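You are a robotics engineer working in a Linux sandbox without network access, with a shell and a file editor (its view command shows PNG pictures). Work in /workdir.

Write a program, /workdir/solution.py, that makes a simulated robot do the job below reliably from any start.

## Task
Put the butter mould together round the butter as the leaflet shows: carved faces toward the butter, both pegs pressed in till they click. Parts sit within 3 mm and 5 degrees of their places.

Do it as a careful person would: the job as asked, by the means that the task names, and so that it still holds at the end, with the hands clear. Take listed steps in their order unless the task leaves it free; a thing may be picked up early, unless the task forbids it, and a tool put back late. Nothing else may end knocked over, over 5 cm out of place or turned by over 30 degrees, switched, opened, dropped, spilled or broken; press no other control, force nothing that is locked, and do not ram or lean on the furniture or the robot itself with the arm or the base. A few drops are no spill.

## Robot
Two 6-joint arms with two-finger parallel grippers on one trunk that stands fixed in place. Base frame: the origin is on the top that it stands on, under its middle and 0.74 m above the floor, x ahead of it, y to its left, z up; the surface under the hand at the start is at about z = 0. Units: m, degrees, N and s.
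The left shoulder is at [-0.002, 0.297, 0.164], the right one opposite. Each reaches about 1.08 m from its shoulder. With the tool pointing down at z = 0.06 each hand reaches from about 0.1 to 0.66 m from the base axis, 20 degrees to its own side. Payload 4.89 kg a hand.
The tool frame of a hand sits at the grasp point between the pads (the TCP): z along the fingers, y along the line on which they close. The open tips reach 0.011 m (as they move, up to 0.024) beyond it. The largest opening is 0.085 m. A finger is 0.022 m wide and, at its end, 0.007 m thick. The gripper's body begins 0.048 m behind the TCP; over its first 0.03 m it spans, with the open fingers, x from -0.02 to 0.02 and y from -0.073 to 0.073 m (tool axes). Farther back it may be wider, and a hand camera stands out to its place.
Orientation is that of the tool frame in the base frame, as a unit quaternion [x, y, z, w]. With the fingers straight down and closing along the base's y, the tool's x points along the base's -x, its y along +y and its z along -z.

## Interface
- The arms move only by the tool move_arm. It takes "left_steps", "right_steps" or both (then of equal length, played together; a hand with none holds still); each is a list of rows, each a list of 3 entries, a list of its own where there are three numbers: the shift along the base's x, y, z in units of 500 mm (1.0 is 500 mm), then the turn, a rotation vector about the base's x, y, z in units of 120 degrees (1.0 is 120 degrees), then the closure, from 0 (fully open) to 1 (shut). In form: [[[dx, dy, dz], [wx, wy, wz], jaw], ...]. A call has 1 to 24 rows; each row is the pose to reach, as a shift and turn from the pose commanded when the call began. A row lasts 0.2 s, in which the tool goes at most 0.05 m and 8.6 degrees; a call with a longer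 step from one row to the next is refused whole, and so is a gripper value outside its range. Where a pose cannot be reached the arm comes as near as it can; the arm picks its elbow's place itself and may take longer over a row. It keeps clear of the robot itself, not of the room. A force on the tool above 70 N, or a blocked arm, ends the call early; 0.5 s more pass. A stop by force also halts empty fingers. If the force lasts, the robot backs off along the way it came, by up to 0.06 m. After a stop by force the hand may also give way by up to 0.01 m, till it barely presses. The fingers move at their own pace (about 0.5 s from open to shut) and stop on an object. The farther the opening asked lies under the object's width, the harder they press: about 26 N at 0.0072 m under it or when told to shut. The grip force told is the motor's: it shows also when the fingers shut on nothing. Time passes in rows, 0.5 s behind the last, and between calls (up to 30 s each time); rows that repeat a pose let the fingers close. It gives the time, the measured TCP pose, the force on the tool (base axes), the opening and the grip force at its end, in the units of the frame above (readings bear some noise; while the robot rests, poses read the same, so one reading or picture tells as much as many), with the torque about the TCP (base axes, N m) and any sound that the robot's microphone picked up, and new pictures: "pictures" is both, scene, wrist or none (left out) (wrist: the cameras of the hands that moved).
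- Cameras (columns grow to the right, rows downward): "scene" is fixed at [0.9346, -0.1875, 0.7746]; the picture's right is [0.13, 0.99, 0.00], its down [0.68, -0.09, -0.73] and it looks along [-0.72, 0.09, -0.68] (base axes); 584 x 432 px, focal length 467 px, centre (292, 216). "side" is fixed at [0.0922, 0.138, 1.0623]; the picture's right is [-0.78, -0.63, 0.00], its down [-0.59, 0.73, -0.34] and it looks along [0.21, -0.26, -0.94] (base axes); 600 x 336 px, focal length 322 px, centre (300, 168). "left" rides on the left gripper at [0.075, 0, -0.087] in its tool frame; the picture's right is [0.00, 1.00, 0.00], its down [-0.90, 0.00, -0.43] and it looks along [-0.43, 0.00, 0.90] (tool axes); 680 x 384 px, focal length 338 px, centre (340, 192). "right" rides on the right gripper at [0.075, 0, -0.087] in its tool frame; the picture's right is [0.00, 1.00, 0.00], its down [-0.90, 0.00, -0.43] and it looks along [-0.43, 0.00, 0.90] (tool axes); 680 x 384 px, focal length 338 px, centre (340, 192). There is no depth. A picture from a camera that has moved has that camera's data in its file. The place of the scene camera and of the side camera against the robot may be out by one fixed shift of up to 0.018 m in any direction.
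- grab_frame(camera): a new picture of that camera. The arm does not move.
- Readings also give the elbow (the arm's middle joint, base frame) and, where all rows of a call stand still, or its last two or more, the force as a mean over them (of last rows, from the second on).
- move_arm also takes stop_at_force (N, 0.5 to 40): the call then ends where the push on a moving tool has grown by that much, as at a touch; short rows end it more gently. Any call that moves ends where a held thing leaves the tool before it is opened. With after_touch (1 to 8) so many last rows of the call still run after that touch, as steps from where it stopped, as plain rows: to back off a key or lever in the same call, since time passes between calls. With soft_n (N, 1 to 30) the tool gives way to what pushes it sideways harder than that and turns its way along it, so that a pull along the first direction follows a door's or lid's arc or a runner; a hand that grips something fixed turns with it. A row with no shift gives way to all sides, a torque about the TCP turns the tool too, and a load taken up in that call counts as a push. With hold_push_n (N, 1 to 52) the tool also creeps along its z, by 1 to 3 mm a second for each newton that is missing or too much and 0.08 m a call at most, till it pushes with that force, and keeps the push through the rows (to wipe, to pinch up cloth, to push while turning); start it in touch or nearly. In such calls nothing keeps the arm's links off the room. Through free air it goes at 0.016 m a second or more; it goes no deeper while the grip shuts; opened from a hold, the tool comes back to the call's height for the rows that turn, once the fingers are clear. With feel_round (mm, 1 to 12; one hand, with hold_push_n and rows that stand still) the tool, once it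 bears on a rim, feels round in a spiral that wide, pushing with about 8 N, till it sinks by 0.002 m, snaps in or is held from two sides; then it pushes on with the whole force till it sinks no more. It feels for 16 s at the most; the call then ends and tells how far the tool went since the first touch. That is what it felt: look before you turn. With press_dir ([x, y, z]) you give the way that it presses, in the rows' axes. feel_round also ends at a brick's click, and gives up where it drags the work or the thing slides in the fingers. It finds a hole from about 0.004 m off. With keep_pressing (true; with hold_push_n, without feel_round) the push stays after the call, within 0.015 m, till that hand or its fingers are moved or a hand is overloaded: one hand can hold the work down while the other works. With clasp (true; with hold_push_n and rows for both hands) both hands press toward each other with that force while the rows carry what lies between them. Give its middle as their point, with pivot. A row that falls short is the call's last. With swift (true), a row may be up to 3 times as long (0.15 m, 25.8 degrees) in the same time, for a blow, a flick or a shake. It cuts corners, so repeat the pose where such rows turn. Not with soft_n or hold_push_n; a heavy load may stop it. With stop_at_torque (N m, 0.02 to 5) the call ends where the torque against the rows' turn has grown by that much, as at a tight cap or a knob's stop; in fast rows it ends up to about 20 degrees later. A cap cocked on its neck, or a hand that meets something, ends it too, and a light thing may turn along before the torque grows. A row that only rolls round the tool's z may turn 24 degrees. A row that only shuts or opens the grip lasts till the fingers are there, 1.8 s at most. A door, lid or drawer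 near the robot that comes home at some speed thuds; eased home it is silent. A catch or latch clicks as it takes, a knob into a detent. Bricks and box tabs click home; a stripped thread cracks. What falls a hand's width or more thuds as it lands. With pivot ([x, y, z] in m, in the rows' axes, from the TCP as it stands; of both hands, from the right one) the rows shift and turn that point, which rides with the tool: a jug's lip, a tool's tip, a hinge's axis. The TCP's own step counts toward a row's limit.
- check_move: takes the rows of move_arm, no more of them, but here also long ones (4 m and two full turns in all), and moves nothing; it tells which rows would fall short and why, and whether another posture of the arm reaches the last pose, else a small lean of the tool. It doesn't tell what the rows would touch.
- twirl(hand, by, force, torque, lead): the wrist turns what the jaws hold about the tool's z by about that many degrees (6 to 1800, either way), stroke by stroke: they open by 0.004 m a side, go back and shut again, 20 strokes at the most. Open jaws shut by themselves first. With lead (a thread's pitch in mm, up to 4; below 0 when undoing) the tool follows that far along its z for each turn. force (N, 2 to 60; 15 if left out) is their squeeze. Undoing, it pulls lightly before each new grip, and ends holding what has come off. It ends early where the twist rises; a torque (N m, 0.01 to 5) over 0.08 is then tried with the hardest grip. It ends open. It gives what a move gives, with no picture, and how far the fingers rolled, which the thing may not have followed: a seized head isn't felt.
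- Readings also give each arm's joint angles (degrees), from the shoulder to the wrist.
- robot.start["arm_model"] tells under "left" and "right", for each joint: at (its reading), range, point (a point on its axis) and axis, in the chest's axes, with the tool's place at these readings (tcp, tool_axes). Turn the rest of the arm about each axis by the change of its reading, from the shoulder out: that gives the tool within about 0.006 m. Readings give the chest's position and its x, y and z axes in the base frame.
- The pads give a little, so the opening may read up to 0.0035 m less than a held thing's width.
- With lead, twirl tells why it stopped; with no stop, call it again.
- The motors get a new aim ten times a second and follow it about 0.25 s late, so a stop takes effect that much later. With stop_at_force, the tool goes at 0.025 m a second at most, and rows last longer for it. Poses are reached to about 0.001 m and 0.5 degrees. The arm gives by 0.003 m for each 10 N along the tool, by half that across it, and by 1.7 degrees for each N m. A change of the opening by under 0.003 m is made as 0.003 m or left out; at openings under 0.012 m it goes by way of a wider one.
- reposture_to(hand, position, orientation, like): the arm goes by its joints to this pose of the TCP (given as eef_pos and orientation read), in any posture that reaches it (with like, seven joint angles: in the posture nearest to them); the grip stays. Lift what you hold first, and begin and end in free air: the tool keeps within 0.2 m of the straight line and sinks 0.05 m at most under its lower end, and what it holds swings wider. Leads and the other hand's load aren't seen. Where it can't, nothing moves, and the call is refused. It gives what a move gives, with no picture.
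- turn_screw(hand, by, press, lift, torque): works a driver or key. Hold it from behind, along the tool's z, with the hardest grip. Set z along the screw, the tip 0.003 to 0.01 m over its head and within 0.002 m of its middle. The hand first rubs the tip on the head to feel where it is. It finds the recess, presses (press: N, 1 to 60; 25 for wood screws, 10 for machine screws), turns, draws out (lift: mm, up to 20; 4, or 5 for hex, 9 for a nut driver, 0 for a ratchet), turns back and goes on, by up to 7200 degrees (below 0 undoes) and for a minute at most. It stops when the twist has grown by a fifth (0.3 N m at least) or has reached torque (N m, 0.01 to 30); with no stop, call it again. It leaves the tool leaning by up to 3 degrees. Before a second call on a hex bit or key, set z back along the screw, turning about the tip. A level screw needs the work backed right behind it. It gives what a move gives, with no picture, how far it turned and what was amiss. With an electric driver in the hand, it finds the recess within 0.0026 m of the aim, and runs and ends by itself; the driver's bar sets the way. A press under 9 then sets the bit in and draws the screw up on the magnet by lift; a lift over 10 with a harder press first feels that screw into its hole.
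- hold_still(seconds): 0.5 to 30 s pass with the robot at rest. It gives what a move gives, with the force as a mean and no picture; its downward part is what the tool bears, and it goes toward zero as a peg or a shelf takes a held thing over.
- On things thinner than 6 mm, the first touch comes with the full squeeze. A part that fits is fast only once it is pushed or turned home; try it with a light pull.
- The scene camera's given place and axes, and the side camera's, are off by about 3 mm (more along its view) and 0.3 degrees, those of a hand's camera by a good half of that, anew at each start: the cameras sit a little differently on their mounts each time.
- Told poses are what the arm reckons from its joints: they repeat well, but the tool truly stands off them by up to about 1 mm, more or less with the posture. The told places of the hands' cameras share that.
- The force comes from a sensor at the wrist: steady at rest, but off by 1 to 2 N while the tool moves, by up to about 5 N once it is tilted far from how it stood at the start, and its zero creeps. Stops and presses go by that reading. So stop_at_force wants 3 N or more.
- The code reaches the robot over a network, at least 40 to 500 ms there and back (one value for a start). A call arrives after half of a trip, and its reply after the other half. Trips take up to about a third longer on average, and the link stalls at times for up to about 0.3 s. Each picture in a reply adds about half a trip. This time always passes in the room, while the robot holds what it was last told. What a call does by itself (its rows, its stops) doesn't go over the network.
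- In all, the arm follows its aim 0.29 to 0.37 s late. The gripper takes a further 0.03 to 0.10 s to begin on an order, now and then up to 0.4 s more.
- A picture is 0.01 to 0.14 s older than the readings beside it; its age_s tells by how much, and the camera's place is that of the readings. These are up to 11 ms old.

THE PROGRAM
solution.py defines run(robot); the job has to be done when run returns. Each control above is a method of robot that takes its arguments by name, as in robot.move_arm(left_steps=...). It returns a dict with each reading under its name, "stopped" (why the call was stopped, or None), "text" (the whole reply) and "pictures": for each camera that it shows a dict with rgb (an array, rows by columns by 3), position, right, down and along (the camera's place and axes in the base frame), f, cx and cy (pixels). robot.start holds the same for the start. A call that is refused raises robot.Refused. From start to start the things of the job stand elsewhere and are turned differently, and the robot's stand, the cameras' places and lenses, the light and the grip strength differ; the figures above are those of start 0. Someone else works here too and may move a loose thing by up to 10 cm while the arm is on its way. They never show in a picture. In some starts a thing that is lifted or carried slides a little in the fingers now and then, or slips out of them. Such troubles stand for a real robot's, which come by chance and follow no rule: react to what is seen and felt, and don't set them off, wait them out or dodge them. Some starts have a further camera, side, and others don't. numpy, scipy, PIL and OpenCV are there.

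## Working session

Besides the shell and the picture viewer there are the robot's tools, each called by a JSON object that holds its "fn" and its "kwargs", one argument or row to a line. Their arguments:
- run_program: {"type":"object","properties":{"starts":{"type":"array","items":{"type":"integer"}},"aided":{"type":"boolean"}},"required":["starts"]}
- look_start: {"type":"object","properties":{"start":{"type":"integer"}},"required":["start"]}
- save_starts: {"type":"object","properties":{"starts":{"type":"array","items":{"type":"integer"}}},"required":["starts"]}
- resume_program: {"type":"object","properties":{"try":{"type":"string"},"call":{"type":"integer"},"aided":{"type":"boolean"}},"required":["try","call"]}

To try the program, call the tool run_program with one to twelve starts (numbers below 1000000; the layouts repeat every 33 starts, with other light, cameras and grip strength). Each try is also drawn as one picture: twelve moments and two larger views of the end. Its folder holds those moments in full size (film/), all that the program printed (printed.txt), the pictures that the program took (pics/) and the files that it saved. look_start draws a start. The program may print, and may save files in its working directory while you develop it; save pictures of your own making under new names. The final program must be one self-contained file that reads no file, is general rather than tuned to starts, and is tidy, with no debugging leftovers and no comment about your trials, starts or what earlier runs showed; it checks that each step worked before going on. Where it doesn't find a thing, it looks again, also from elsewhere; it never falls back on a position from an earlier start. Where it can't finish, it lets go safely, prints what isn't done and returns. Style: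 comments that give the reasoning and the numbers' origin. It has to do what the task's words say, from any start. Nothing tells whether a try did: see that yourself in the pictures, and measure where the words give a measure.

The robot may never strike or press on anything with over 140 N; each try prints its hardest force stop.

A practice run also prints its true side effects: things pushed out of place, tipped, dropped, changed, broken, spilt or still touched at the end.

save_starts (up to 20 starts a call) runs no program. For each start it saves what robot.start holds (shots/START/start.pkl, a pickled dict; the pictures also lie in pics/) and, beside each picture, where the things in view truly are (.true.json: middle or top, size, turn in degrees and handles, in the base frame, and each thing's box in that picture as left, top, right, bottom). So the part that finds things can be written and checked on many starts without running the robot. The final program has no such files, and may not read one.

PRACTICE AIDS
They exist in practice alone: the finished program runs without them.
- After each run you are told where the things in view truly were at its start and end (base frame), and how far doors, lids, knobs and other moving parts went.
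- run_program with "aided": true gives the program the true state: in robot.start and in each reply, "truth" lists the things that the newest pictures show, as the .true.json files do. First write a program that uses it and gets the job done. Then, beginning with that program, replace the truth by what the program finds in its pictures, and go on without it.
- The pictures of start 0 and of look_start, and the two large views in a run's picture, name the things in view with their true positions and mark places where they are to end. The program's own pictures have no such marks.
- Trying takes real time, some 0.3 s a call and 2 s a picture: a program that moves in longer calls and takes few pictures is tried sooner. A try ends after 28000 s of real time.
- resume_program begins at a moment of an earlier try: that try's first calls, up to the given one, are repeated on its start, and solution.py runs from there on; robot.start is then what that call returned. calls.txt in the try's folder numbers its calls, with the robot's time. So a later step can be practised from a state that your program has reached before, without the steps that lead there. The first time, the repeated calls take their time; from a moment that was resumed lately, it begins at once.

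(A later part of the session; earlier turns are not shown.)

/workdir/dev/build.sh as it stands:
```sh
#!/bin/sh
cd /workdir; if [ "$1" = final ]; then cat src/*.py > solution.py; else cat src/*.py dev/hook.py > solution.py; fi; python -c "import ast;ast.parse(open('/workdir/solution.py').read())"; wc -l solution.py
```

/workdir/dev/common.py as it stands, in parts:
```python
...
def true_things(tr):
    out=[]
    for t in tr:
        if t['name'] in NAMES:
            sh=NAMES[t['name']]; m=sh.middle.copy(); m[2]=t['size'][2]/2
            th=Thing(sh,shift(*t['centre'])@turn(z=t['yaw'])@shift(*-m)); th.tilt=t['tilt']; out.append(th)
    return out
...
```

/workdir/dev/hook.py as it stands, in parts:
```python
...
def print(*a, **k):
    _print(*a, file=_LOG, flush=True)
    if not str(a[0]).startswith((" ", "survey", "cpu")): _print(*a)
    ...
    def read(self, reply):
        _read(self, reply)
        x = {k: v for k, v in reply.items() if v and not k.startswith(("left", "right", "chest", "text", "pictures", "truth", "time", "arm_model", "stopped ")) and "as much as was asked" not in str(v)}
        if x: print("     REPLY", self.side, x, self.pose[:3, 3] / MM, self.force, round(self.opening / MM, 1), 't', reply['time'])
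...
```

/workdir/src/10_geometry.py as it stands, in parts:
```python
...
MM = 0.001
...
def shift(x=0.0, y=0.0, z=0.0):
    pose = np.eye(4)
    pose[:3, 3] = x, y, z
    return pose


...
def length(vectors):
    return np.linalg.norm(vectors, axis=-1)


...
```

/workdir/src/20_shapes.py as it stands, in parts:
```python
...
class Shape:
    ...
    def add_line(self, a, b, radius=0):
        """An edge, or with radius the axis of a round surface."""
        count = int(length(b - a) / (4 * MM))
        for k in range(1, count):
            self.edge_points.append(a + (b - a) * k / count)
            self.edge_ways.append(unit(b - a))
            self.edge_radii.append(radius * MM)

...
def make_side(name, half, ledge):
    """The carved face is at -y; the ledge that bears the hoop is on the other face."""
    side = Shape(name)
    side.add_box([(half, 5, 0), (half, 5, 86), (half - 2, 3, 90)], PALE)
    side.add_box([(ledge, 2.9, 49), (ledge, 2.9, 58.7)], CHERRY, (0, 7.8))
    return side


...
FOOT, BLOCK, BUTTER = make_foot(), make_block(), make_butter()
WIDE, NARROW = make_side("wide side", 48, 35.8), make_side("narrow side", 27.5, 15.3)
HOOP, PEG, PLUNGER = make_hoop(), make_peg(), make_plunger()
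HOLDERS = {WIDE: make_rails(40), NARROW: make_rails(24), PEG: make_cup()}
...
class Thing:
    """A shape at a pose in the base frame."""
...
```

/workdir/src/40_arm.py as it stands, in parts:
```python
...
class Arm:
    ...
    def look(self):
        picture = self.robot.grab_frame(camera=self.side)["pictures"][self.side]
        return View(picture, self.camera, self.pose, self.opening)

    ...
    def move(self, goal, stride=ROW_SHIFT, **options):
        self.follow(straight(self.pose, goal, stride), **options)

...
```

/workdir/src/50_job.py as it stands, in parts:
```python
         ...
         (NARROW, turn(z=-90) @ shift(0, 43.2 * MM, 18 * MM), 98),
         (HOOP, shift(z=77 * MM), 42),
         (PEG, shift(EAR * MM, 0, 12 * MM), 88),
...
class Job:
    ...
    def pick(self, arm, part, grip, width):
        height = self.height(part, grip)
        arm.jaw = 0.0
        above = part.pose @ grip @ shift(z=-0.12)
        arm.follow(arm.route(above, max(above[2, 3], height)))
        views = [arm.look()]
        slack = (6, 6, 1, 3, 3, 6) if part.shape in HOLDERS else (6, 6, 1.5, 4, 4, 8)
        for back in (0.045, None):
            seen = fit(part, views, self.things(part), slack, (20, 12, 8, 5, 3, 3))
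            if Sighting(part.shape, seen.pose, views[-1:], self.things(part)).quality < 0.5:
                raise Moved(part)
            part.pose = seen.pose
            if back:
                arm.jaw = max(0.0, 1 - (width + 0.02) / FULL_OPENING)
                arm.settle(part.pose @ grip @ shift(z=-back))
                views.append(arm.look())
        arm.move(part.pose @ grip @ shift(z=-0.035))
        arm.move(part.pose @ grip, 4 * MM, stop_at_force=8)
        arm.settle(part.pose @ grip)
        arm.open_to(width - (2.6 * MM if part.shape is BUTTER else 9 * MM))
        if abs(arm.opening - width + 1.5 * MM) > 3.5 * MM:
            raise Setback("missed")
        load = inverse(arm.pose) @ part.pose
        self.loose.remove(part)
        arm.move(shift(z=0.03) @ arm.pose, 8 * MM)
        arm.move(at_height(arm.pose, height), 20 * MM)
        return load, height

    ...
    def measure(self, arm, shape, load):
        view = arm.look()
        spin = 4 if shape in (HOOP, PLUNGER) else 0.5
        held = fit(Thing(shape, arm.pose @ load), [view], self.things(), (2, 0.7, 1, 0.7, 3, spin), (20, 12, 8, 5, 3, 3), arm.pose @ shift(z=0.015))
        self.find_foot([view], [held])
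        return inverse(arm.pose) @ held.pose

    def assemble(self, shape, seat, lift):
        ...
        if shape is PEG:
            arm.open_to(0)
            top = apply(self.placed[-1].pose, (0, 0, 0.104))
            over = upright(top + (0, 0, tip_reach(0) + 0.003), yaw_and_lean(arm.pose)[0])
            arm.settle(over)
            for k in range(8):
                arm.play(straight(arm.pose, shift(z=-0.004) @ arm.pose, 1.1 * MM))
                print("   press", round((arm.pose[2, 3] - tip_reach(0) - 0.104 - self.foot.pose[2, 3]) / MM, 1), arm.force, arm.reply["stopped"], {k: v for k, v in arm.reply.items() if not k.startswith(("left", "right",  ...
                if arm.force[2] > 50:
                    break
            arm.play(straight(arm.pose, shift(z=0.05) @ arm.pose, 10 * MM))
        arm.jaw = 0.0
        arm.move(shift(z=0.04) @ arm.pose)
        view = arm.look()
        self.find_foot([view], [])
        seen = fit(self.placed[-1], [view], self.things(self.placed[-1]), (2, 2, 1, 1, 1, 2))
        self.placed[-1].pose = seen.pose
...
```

{"fn": "run_program", "kwargs": {
  "starts": [15],
  "aided": true
}}

```text
start 15: the program ran to its end; ended at 547 s after 360 calls; force stops 0; side effects: none; picture: runs/011_start15/film.png
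truly, at the start (base frame, m): carved rosette block middle [0.21, -0.215, 0.027], turned -90.0 degrees; cold butter pat middle [0.216, -0.319, 0.035], turned -90.0 degrees; wide mould side middle [0.448, 0.065, 0.057], turned -90.0 degrees; wide mould side middle [0.363, 0.125, 0.057], turned -90.0 degrees; narrow mould side middle [0.448, -0.315, 0.057], turned -90.0 degrees; narrow mould side middle [0.448, -0.415, 0.057], turned -90.0 degrees; mould hoop middle [0.185, 0.127, 0.02], turned 112.0 degrees; butter plunger middle [0.162, -0.058, 0.044], turned -73.0 degrees; locking peg middle [0.34, -0.315, 0.064], turned -90.0 degrees; locking peg middle [0.34, -0.415, 0.064], turned -90.0 degrees; butter mould leaflet middle [0.613, 0.018, 0.133], turned -87.0 degrees; folded green t-shirt middle [0.595, -0.62, 0.031], turned 91.0 degrees; folded blue t-shirt middle [0.585, -0.624, 0.01], turned 89.0 degrees; yellow t-shirt middle [0.608, -0.295, 0.032], its own corners (two of the hem, then the upper outer ends) [[0.547, -0.298, 0.002], [0.601, -0.293, 0.001], [0.642, -0.396, 0.001], [0.558, -0.217, 0.001]], the middle of its top edge [0.691, -0.304, 0.003], 19% lying open; butter mould foot middle [0.35, -0.135, 0.027], turned -90.0 degrees; blue dairy board middle [0.32, -0.135, 0.018], turned -90.0 degrees
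truly, at the end (base frame, m): carved rosette block middle [0.351, -0.134, 0.039], turned -90.0 degrees; cold butter pat middle [0.351, -0.133, 0.077], turned -90.0 degrees; wide mould side middle [0.315, -0.134, 0.075], turned 90.0 degrees; wide mould side middle [0.387, -0.134, 0.075], turned -90.0 degrees; narrow mould side middle [0.351, -0.181, 0.075], turned -180.0 degrees; narrow mould side middle [0.352, -0.088, 0.075], turned 0.0 degrees; mould hoop middle [0.351, -0.135, 0.098], turned -90.0 degrees; butter plunger middle [0.35, -0.134, 0.131], turned -90.0 degrees; locking peg middle [0.351, -0.057, 0.076], turned -80.0 degrees; locking peg middle [0.351, -0.213, 0.076], turned -71.0 degrees; butter mould foot middle [0.351, -0.135, 0.027], turned -90.0 degrees; blue dairy board middle [0.32, -0.135, 0.018], turned -90.0 degrees; butter mould leaflet middle [0.613, 0.018, 0.133], turned -87.0 degrees; yellow t-shirt middle [0.608, -0.295, 0.032], its own corners (two of the hem, then the upper outer ends) [[0.547, -0.298, 0.002], [0.601, -0.293, 0.001], [0.642, -0.396, 0.001], [0.558, -0.217, 0.001]], the middle of its top edge [0.691, -0.304, 0.003], 19% lying open
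```

```bash
cd /workdir && grep -v "find_foot\|  pick" $(ls -d runs/* | tail -1)/log.txt | tail -n +8
```

```text
   placed rosette block [5.9 1. ]
     left grip 49.4 -> 50.3 F3.5 [-0.5  0.7  3.2] t 137.3
     measure butter v[18] e0.59 c0.94 n44 moved [ 1.2 -0.  -0.5] [0.1 0.7 0. ]
     measure butter v[19] e0.61 c0.93 n43 moved [ 0.  -0.2 -0.3] [ 0.  -0.3  0. ]
   down: False [-0.1 -0.6 -1.9] [-0.2  0.   2.2]
     left grip 58.0 -> 58.0 F0.0 [-0.1  0.   0.5] t 152.3
     assemble butter v[21] e0.91 c1.00 n58 moved [-1.3 -0.   1.3] [0.  0.1 0. ]
   placed butter [1.5 0.1]
     left grip 1.0 -> 10.1 F44.6 [-0.2  0.4  0.8] t 174.5
     measure wide side v[24] e0.78 c0.84 n56 moved [-0.9 -0.   0.1] [-0.   0.3  0.1]
     measure wide side v[25] e0.85 c0.83 n62 moved [-0.2  0.1  0.1] [-0.1 -0.2  0.1]
   down: True [ 0.1 -0.4  1.4] [-0.4 -0.1  1.3]
     left grip 16.0 -> 16.0 F0.0 [-0.4 -0.1  0.7] t 201.0
     assemble wide side v[27] e0.86 c0.92 n95 moved [ 0.8 -0.4  0.1] [-0.2 -0.3  0.1]
   placed wide side [1.8 0.4]
     left grip 1.0 -> 10.1 F45.4 [-0.2  0.1  0.6] t 218.8
     measure wide side v[30] e0.79 c0.79 n60 moved [-0.8 -0.4  0.1] [0.4 0.3 0.2]
     measure wide side v[31] e0.84 c0.78 n61 moved [ 0.4 -0.   0.1] [-0.1 -0.1 -0.2]
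   down: True [-1.2 -0.3  2.4] [ 0.1 -0.1  1.3]
     left grip 16.0 -> 16.0 F0.0 [ 0.  -0.1  0.6] t 241.2
     assemble wide side v[33] e0.89 c0.91 n107 moved [ 0.1 -0.4  0.3] [ 0.1 -0.1 -0.4]
   placed wide side [2.9 0.5]
     right grip 1.0 -> 10.1 F44.2 [0.8 0.5 0.5] t 272.2
     measure narrow side v[36] e0.88 c0.89 n38 moved [-1.7  0.6  0.1] [0.  0.6 0.1]
     measure narrow side v[37] e0.88 c0.88 n40 moved [-0.3 -0.4  0. ] [-0.2 -0.  -0. ]
   down: True [-0.4  0.2  1.9] [0.4 0.6 0.8]
     right grip 16.0 -> 15.6 F0.0 [0.6 0.5 0.4] t 297.0
     assemble narrow side v[39] e0.74 c0.85 n29 moved [-0.2  0.8  0.1] [ 0.5 -0.  -0.3]
   placed narrow side [2.2 0.6]
     right grip 1.0 -> 10.1 F44.6 [ 0.6  0.7 -0.1] t 315.9
     measure narrow side v[42] e0.90 c0.85 n45 moved [-2.5 -1.2  0.1] [-0.5  1.   0.1]
     measure narrow side v[43] e0.88 c0.82 n38 moved [1.4 0.2 0.1] [ 0.2 -1.3 -0. ]
   down: True [-0.7  0.1  1.8] [0.  0.2 0.9]
     right grip 16.0 -> 15.6 F0.1 [0.4 0.4 0.4] t 340.9
     assemble narrow side v[45] e0.73 c0.89 n24 moved [ 0.1 -0.   0.1] [-0.2  0.   0. ]
   placed narrow side [1.9 0.6]
     right grip 19.0 -> 27.9 F35.9 [0.6 1.2 0.1] t 359.7
     measure hoop v[48] e0.93 c0.87 n110 moved [-2.1 -1.   0. ] [ 0.3  0.3 -0.1]
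     measure hoop v[49] e0.93 c0.87 n110 moved [-0.1  0.2 -0.3] [ 0.1 -0.1 -0. ]
   down: True [-0.1 -0.8 -0. ] [ 0.4 -0.1 -0.1]
     right grip 34.0 -> 34.0 F0.1 [0.5 0.6 0.1] t 381.9
     assemble hoop v[51] e0.92 c0.87 n80 moved [0.  0.6 0.9] [ 0.4  0.  -0.3]
   placed hoop [0.9 0.3]
     right grip 13.0 -> 21.7 F44.1 [ 0.5  0.4 -0.1] t 402.2
     measure peg v[54] e0.80 c0.95 n54 moved [-1.3  2.5  0.1] [ 1.6  0.2 -0. ]
     measure peg v[55] e0.78 c0.94 n54 moved [ 0.3  0.2 -0.3] [-0.2 -0.2  0. ]
   down: True [0.1 0.2 0.9] [0.5 0.1 1.1]
     right grip 28.0 -> 28.3 F0.0 [0.3 0.  0.1] t 425.6
     right grip 0.0 -> 0.0 F32.9 [ 0.4  0.5 -0.5] t 428.6
   press 14.5 [0.5 0.3 4.4] None {}
   press 14.2 [ 0.1  0.3 13.9] None {}
     REPLY right {'heard': 'snap'} [350.4 -56.1 151.4] [-2.5 -1.  22.4] 0.0 t 436.0
   press 13.1 [-2.5 -1.  22.4] None {'heard': 'snap'}
   press 13.0 [-2.1 -2.9 32.1] None {}
   press 12.9 [-2.6 -1.9 41.6] None {}
   press 12.9 [-4.2 -2.9 51.5] None {}
     assemble peg v[57] e0.63 c0.59 n31 moved [-0.2 -0.6 -0. ] [-0.1  0.1 -0. ]
   placed peg [1. 0.]
     right grip 13.0 -> 22.0 F43.3 [0.7 0.2 0.8] t 458.6
     measure peg v[60] e0.81 c0.97 n54 moved [-3.   0.6 -0. ] [ 0.7  1.8 -0. ]
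     measure peg v[61] e0.81 c0.97 n54 moved [-0.1  0.  -0.2] [-0.  -0.1  0. ]
   down: True [ 0.5 -0.5  0.9] [0.7 0.4 0.9]
     right grip 28.0 -> 27.9 F0.1 [0.9 0.5 0.4] t 481.6
     right grip 0.0 -> 0.0 F34.6 [ 0.8  0.5 -0.2] t 484.5
   press 14.6 [0.7 0.9 8. ] None {}
     REPLY right {'heard': 'snap'} [ 351.8 -213.5  151.7] [-1.4 -1.5 16.2] 0.0 t 490.4
   press 13.4 [-1.4 -1.5 16.2] None {'heard': 'snap'}
   press 13.4 [-2.7 -2.2 23.9] None {}
   press 13.3 [-4.5 -2.7 34.8] None {}
   press 13.1 [-5.8 -1.5 44.8] None {}
   press 13.0 [-8.3 -2.  55.4] None {}
     assemble peg v[63] e0.77 c0.79 n30 moved [-0.1 -0.3 -0. ] [-0.2 -0.  -0. ]
   placed peg [1. 0.]
     left grip 21.0 -> 29.6 F43.6 [0.1 0.1 0.9] t 527.6
     measure plunger v[66] e0.82 c0.88 n50 moved [0.7 0.5 0.1] [-0.2  0.   0.1]
     measure plunger v[67] e0.77 c0.88 n50 moved [-0.3 -0.1  0.2] [-0.1  0.1  0. ]
   down: True [-0.4  0.6  0.1] [-0.3 -0.1  1.3]
     left grip 36.0 -> 35.9 F0.1 [-0.5  0.3  0.7] t 544.1
     assemble plunger v[69] e0.79 c0.99 n52 moved [-0.3 -0.2 -0.2] [-0.2  0.  -0.2]
   placed plunger [0.8 0.3]
cpu 31
```

```bash
cd /workdir && head -11 runs/011_start15/log.txt
python dev/fits.py 011 /tmp/m.png 3 600 13 14 15 37 43 45 49 55 57 63 67 69
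```

```text
survey foot0.58 hoop0.91 plun0.87 butt0.82 peg0.75 peg0.75 wide0.84 wide0.82 narr0.83 narr0.73 rose0.80 (array([-0.5,  1.4,  2.8]), array([-0.6,  0. , -0.3])) (array([-0.9, -0.8, -0.4]), array([-1.1, -0.5, -2. ]))
     pick rosette block v[10] e0.94 c1.00 n72 moved [-0.2 -0.6 -0.2] [ 0.3 -0.2 -0.4]
     pick rosette block v[10, 11] e0.95 c1.00 n144 moved [ 0.   0.3 -0.3] [ 0.4  0.2 -0. ]
     left grip 46.0 -> 54.3 F44.0 [-0.5 -0.4  0.7] t 104.3
     measure rosette block v[12] e0.70 c0.85 n52 moved [-2.6 -0.7 -0.8] [-0.  7.  0.]
     find_foot foot v[12] e0.82 c0.87 n100 moved [ 0.2  0.6 -0.2] [-0.  -0.1 -0.1]
     measure rosette block v[13] e0.75 c0.91 n52 moved [-0.1 -0.4 -0.2] [-0.1  0.   0. ]
     find_foot foot v[13] e0.82 c0.82 n78 moved [ 0.   0.4 -0.1] [0. 0. 0.]
   down: True [0.  0.3 6.5] [ 0.2 -0.1  1.1]
     left grip 61.0 -> 61.6 F0.1 [0.4 0.  0.7] t 119.8
     find_foot foot v[15] e0.81 c0.82 n182 moved [-0.3 -0.  -0. ] [-0. -0. -0.]
```

View /tmp/m.png

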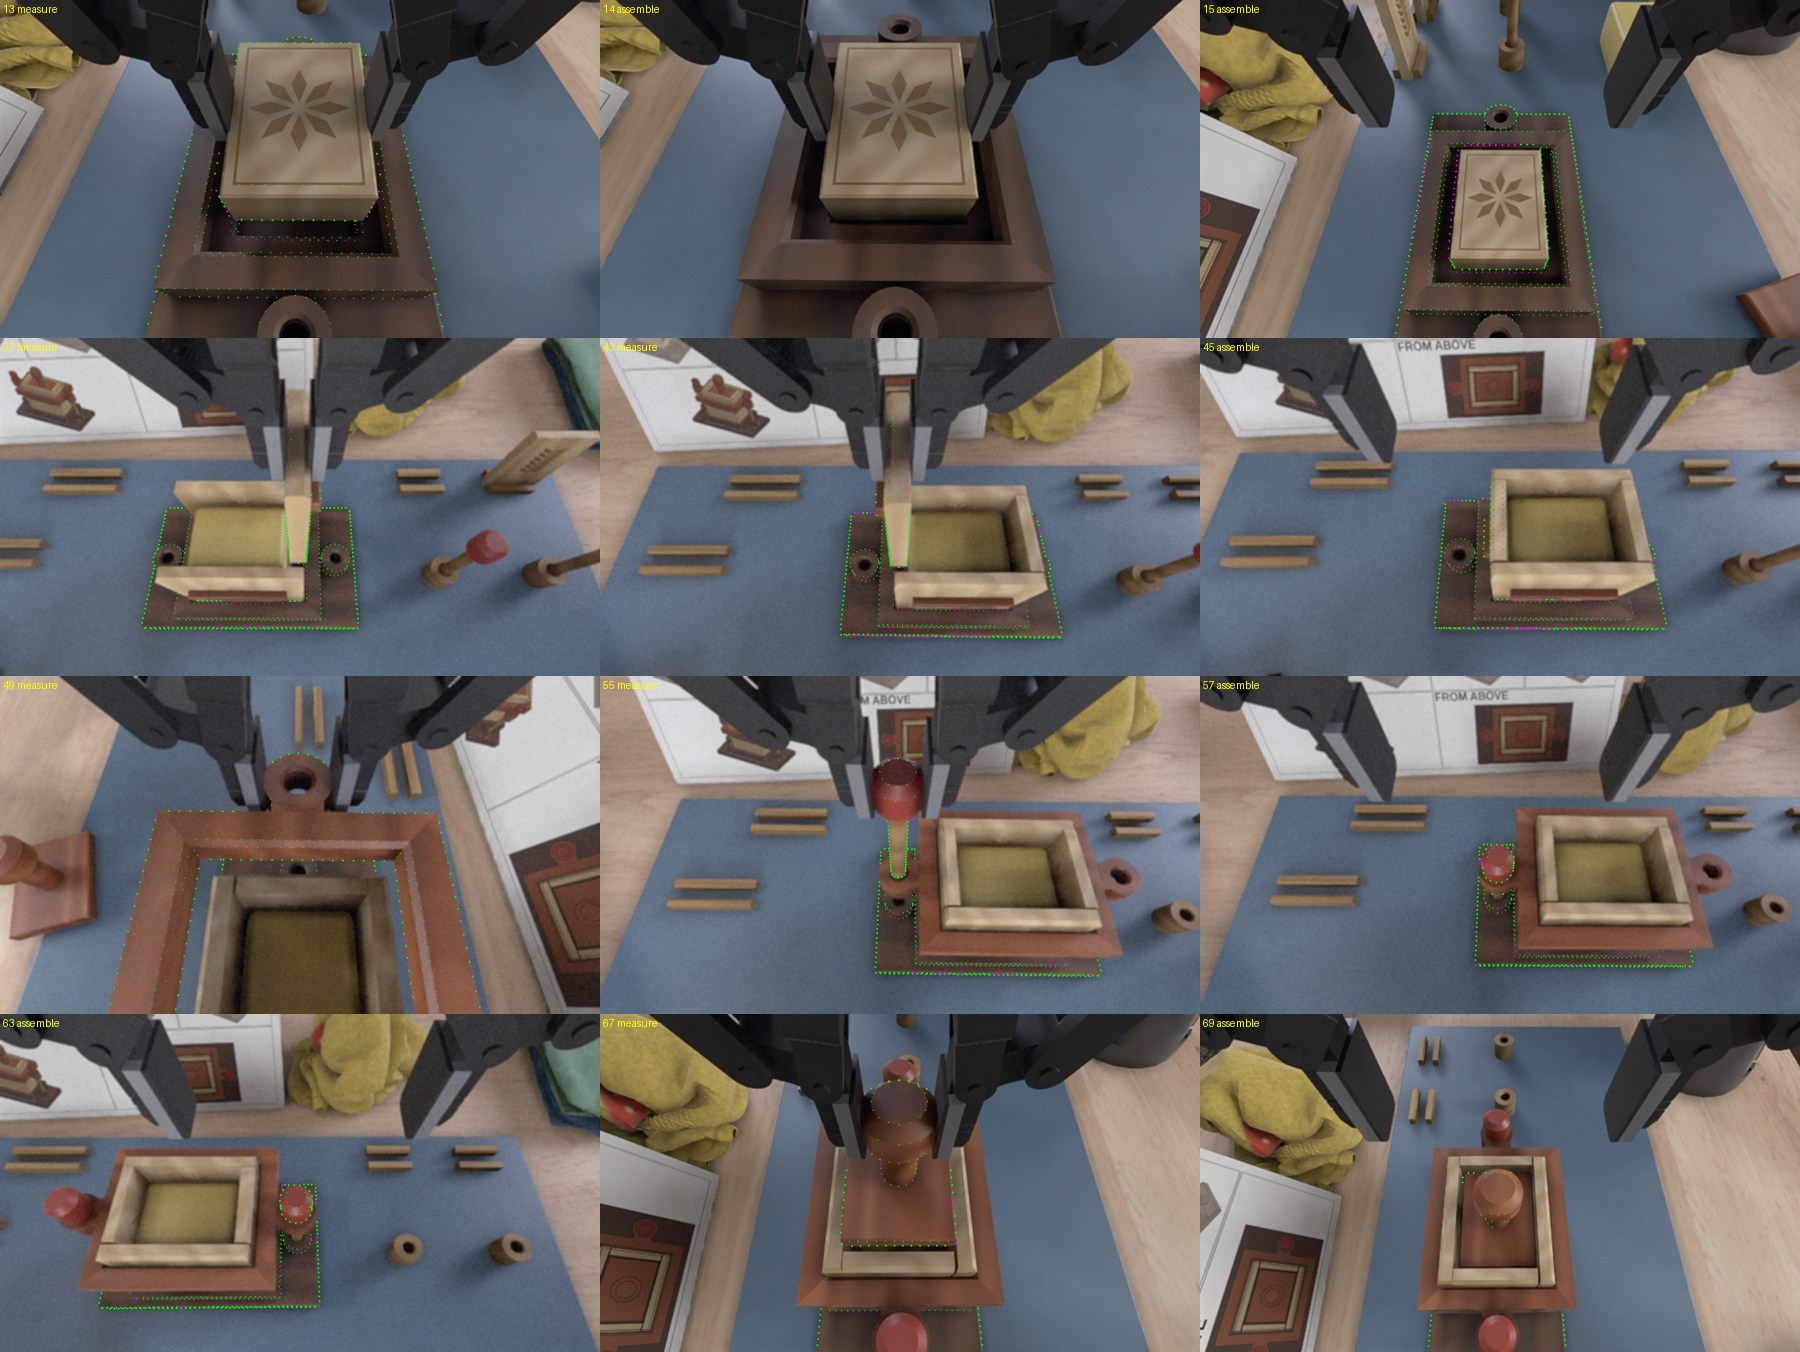

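```bash
cd /workdir && python - <<'E'
p='src/20_shapes.py'; s=open(p).read()
s=s.replace("count = int(length(b - a) / (4 * MM))","count = max(4, int(length(b - a) / (4 * MM))) if length(b - a) > 5 * MM else 0")
s=s.replace("[(ledge, 2.9, 49), (ledge, 2.9, 58.7)]","[(ledge, 2.9, 50.2), (ledge, 2.9, 59.8)]")
open(p,'w').write(s)
p='src/50_job.py'; s=open(p).read()
s=s.replace("z=77 * MM","z=78 * MM").replace("(2.6 * MM if part","(3 * MM if part").replace("(2, 0.7, 1, 0.7, 3, spin)","(3, 0.7, 3, 0.7, 3, spin)")
s=s.replace("        self.loose.remove(part)\n        arm.move(shift(z=0.03)","        self.loose.remove(part)\n        arm.look()\n        arm.move(shift(z=0.03)")
s=s.replace("if arm.force[2] > 50:","if arm.force[2] > 50 or arm.reply.get('heard'):")
open(p,'w').write(s)
E
cat > dev/ev.py <<'E'
# ev.py RUNGLOB [who]: error of each fit against truth, in the tool's axes
exec(open('/workdir/dev/common.py').read())
SH={s.name:s for s in (FOOT,BLOCK,BUTTER,WIDE,NARROW,HOOP,PEG,PLUNGER,*HOLDERS.values())}
for run in sorted(glob.glob('/workdir/runs/'+sys.argv[1]+'*')):
    if not os.path.exists(run+'/shots.pkl'): continue
    S=pickle.load(open(run+'/shots.pkl','rb')); F=pickle.load(open(run+'/fits.pkl','rb')); out=[]; last=-9
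    def rel(k,sh,near=None):
        v=S[k]; T=[t for t in true_things(v['truth']) if t.shape is sh]
        if not T: return None,None
        t=min(T,key=lambda t:length(t.middle-v['tp'])); return (t.middle-v['tp'])@v['tR']/MM,t
    for who,name,p0,p1,ks,*_ in F:
        if who=='measure' and ks[-1]>last+1:
            k=last=ks[-1]; sh=SH[name]; a,t0=rel(k-1,sh); b,t=rel(k,sh)
            if a is None or b is None: continue
            e=(Thing(sh,p1).middle-t.middle)@S[k]['tR']/MM
            if length(b-a)>2 or t.tilt>1: out.append(f'{name[:4]}@{k} slid {(b-a).round()} tilt {t.tilt} err {e.round()}')
    print(run[-11:],' | '.join(out))
E
dev/build.sh
```

```text
1105 solution.py
```

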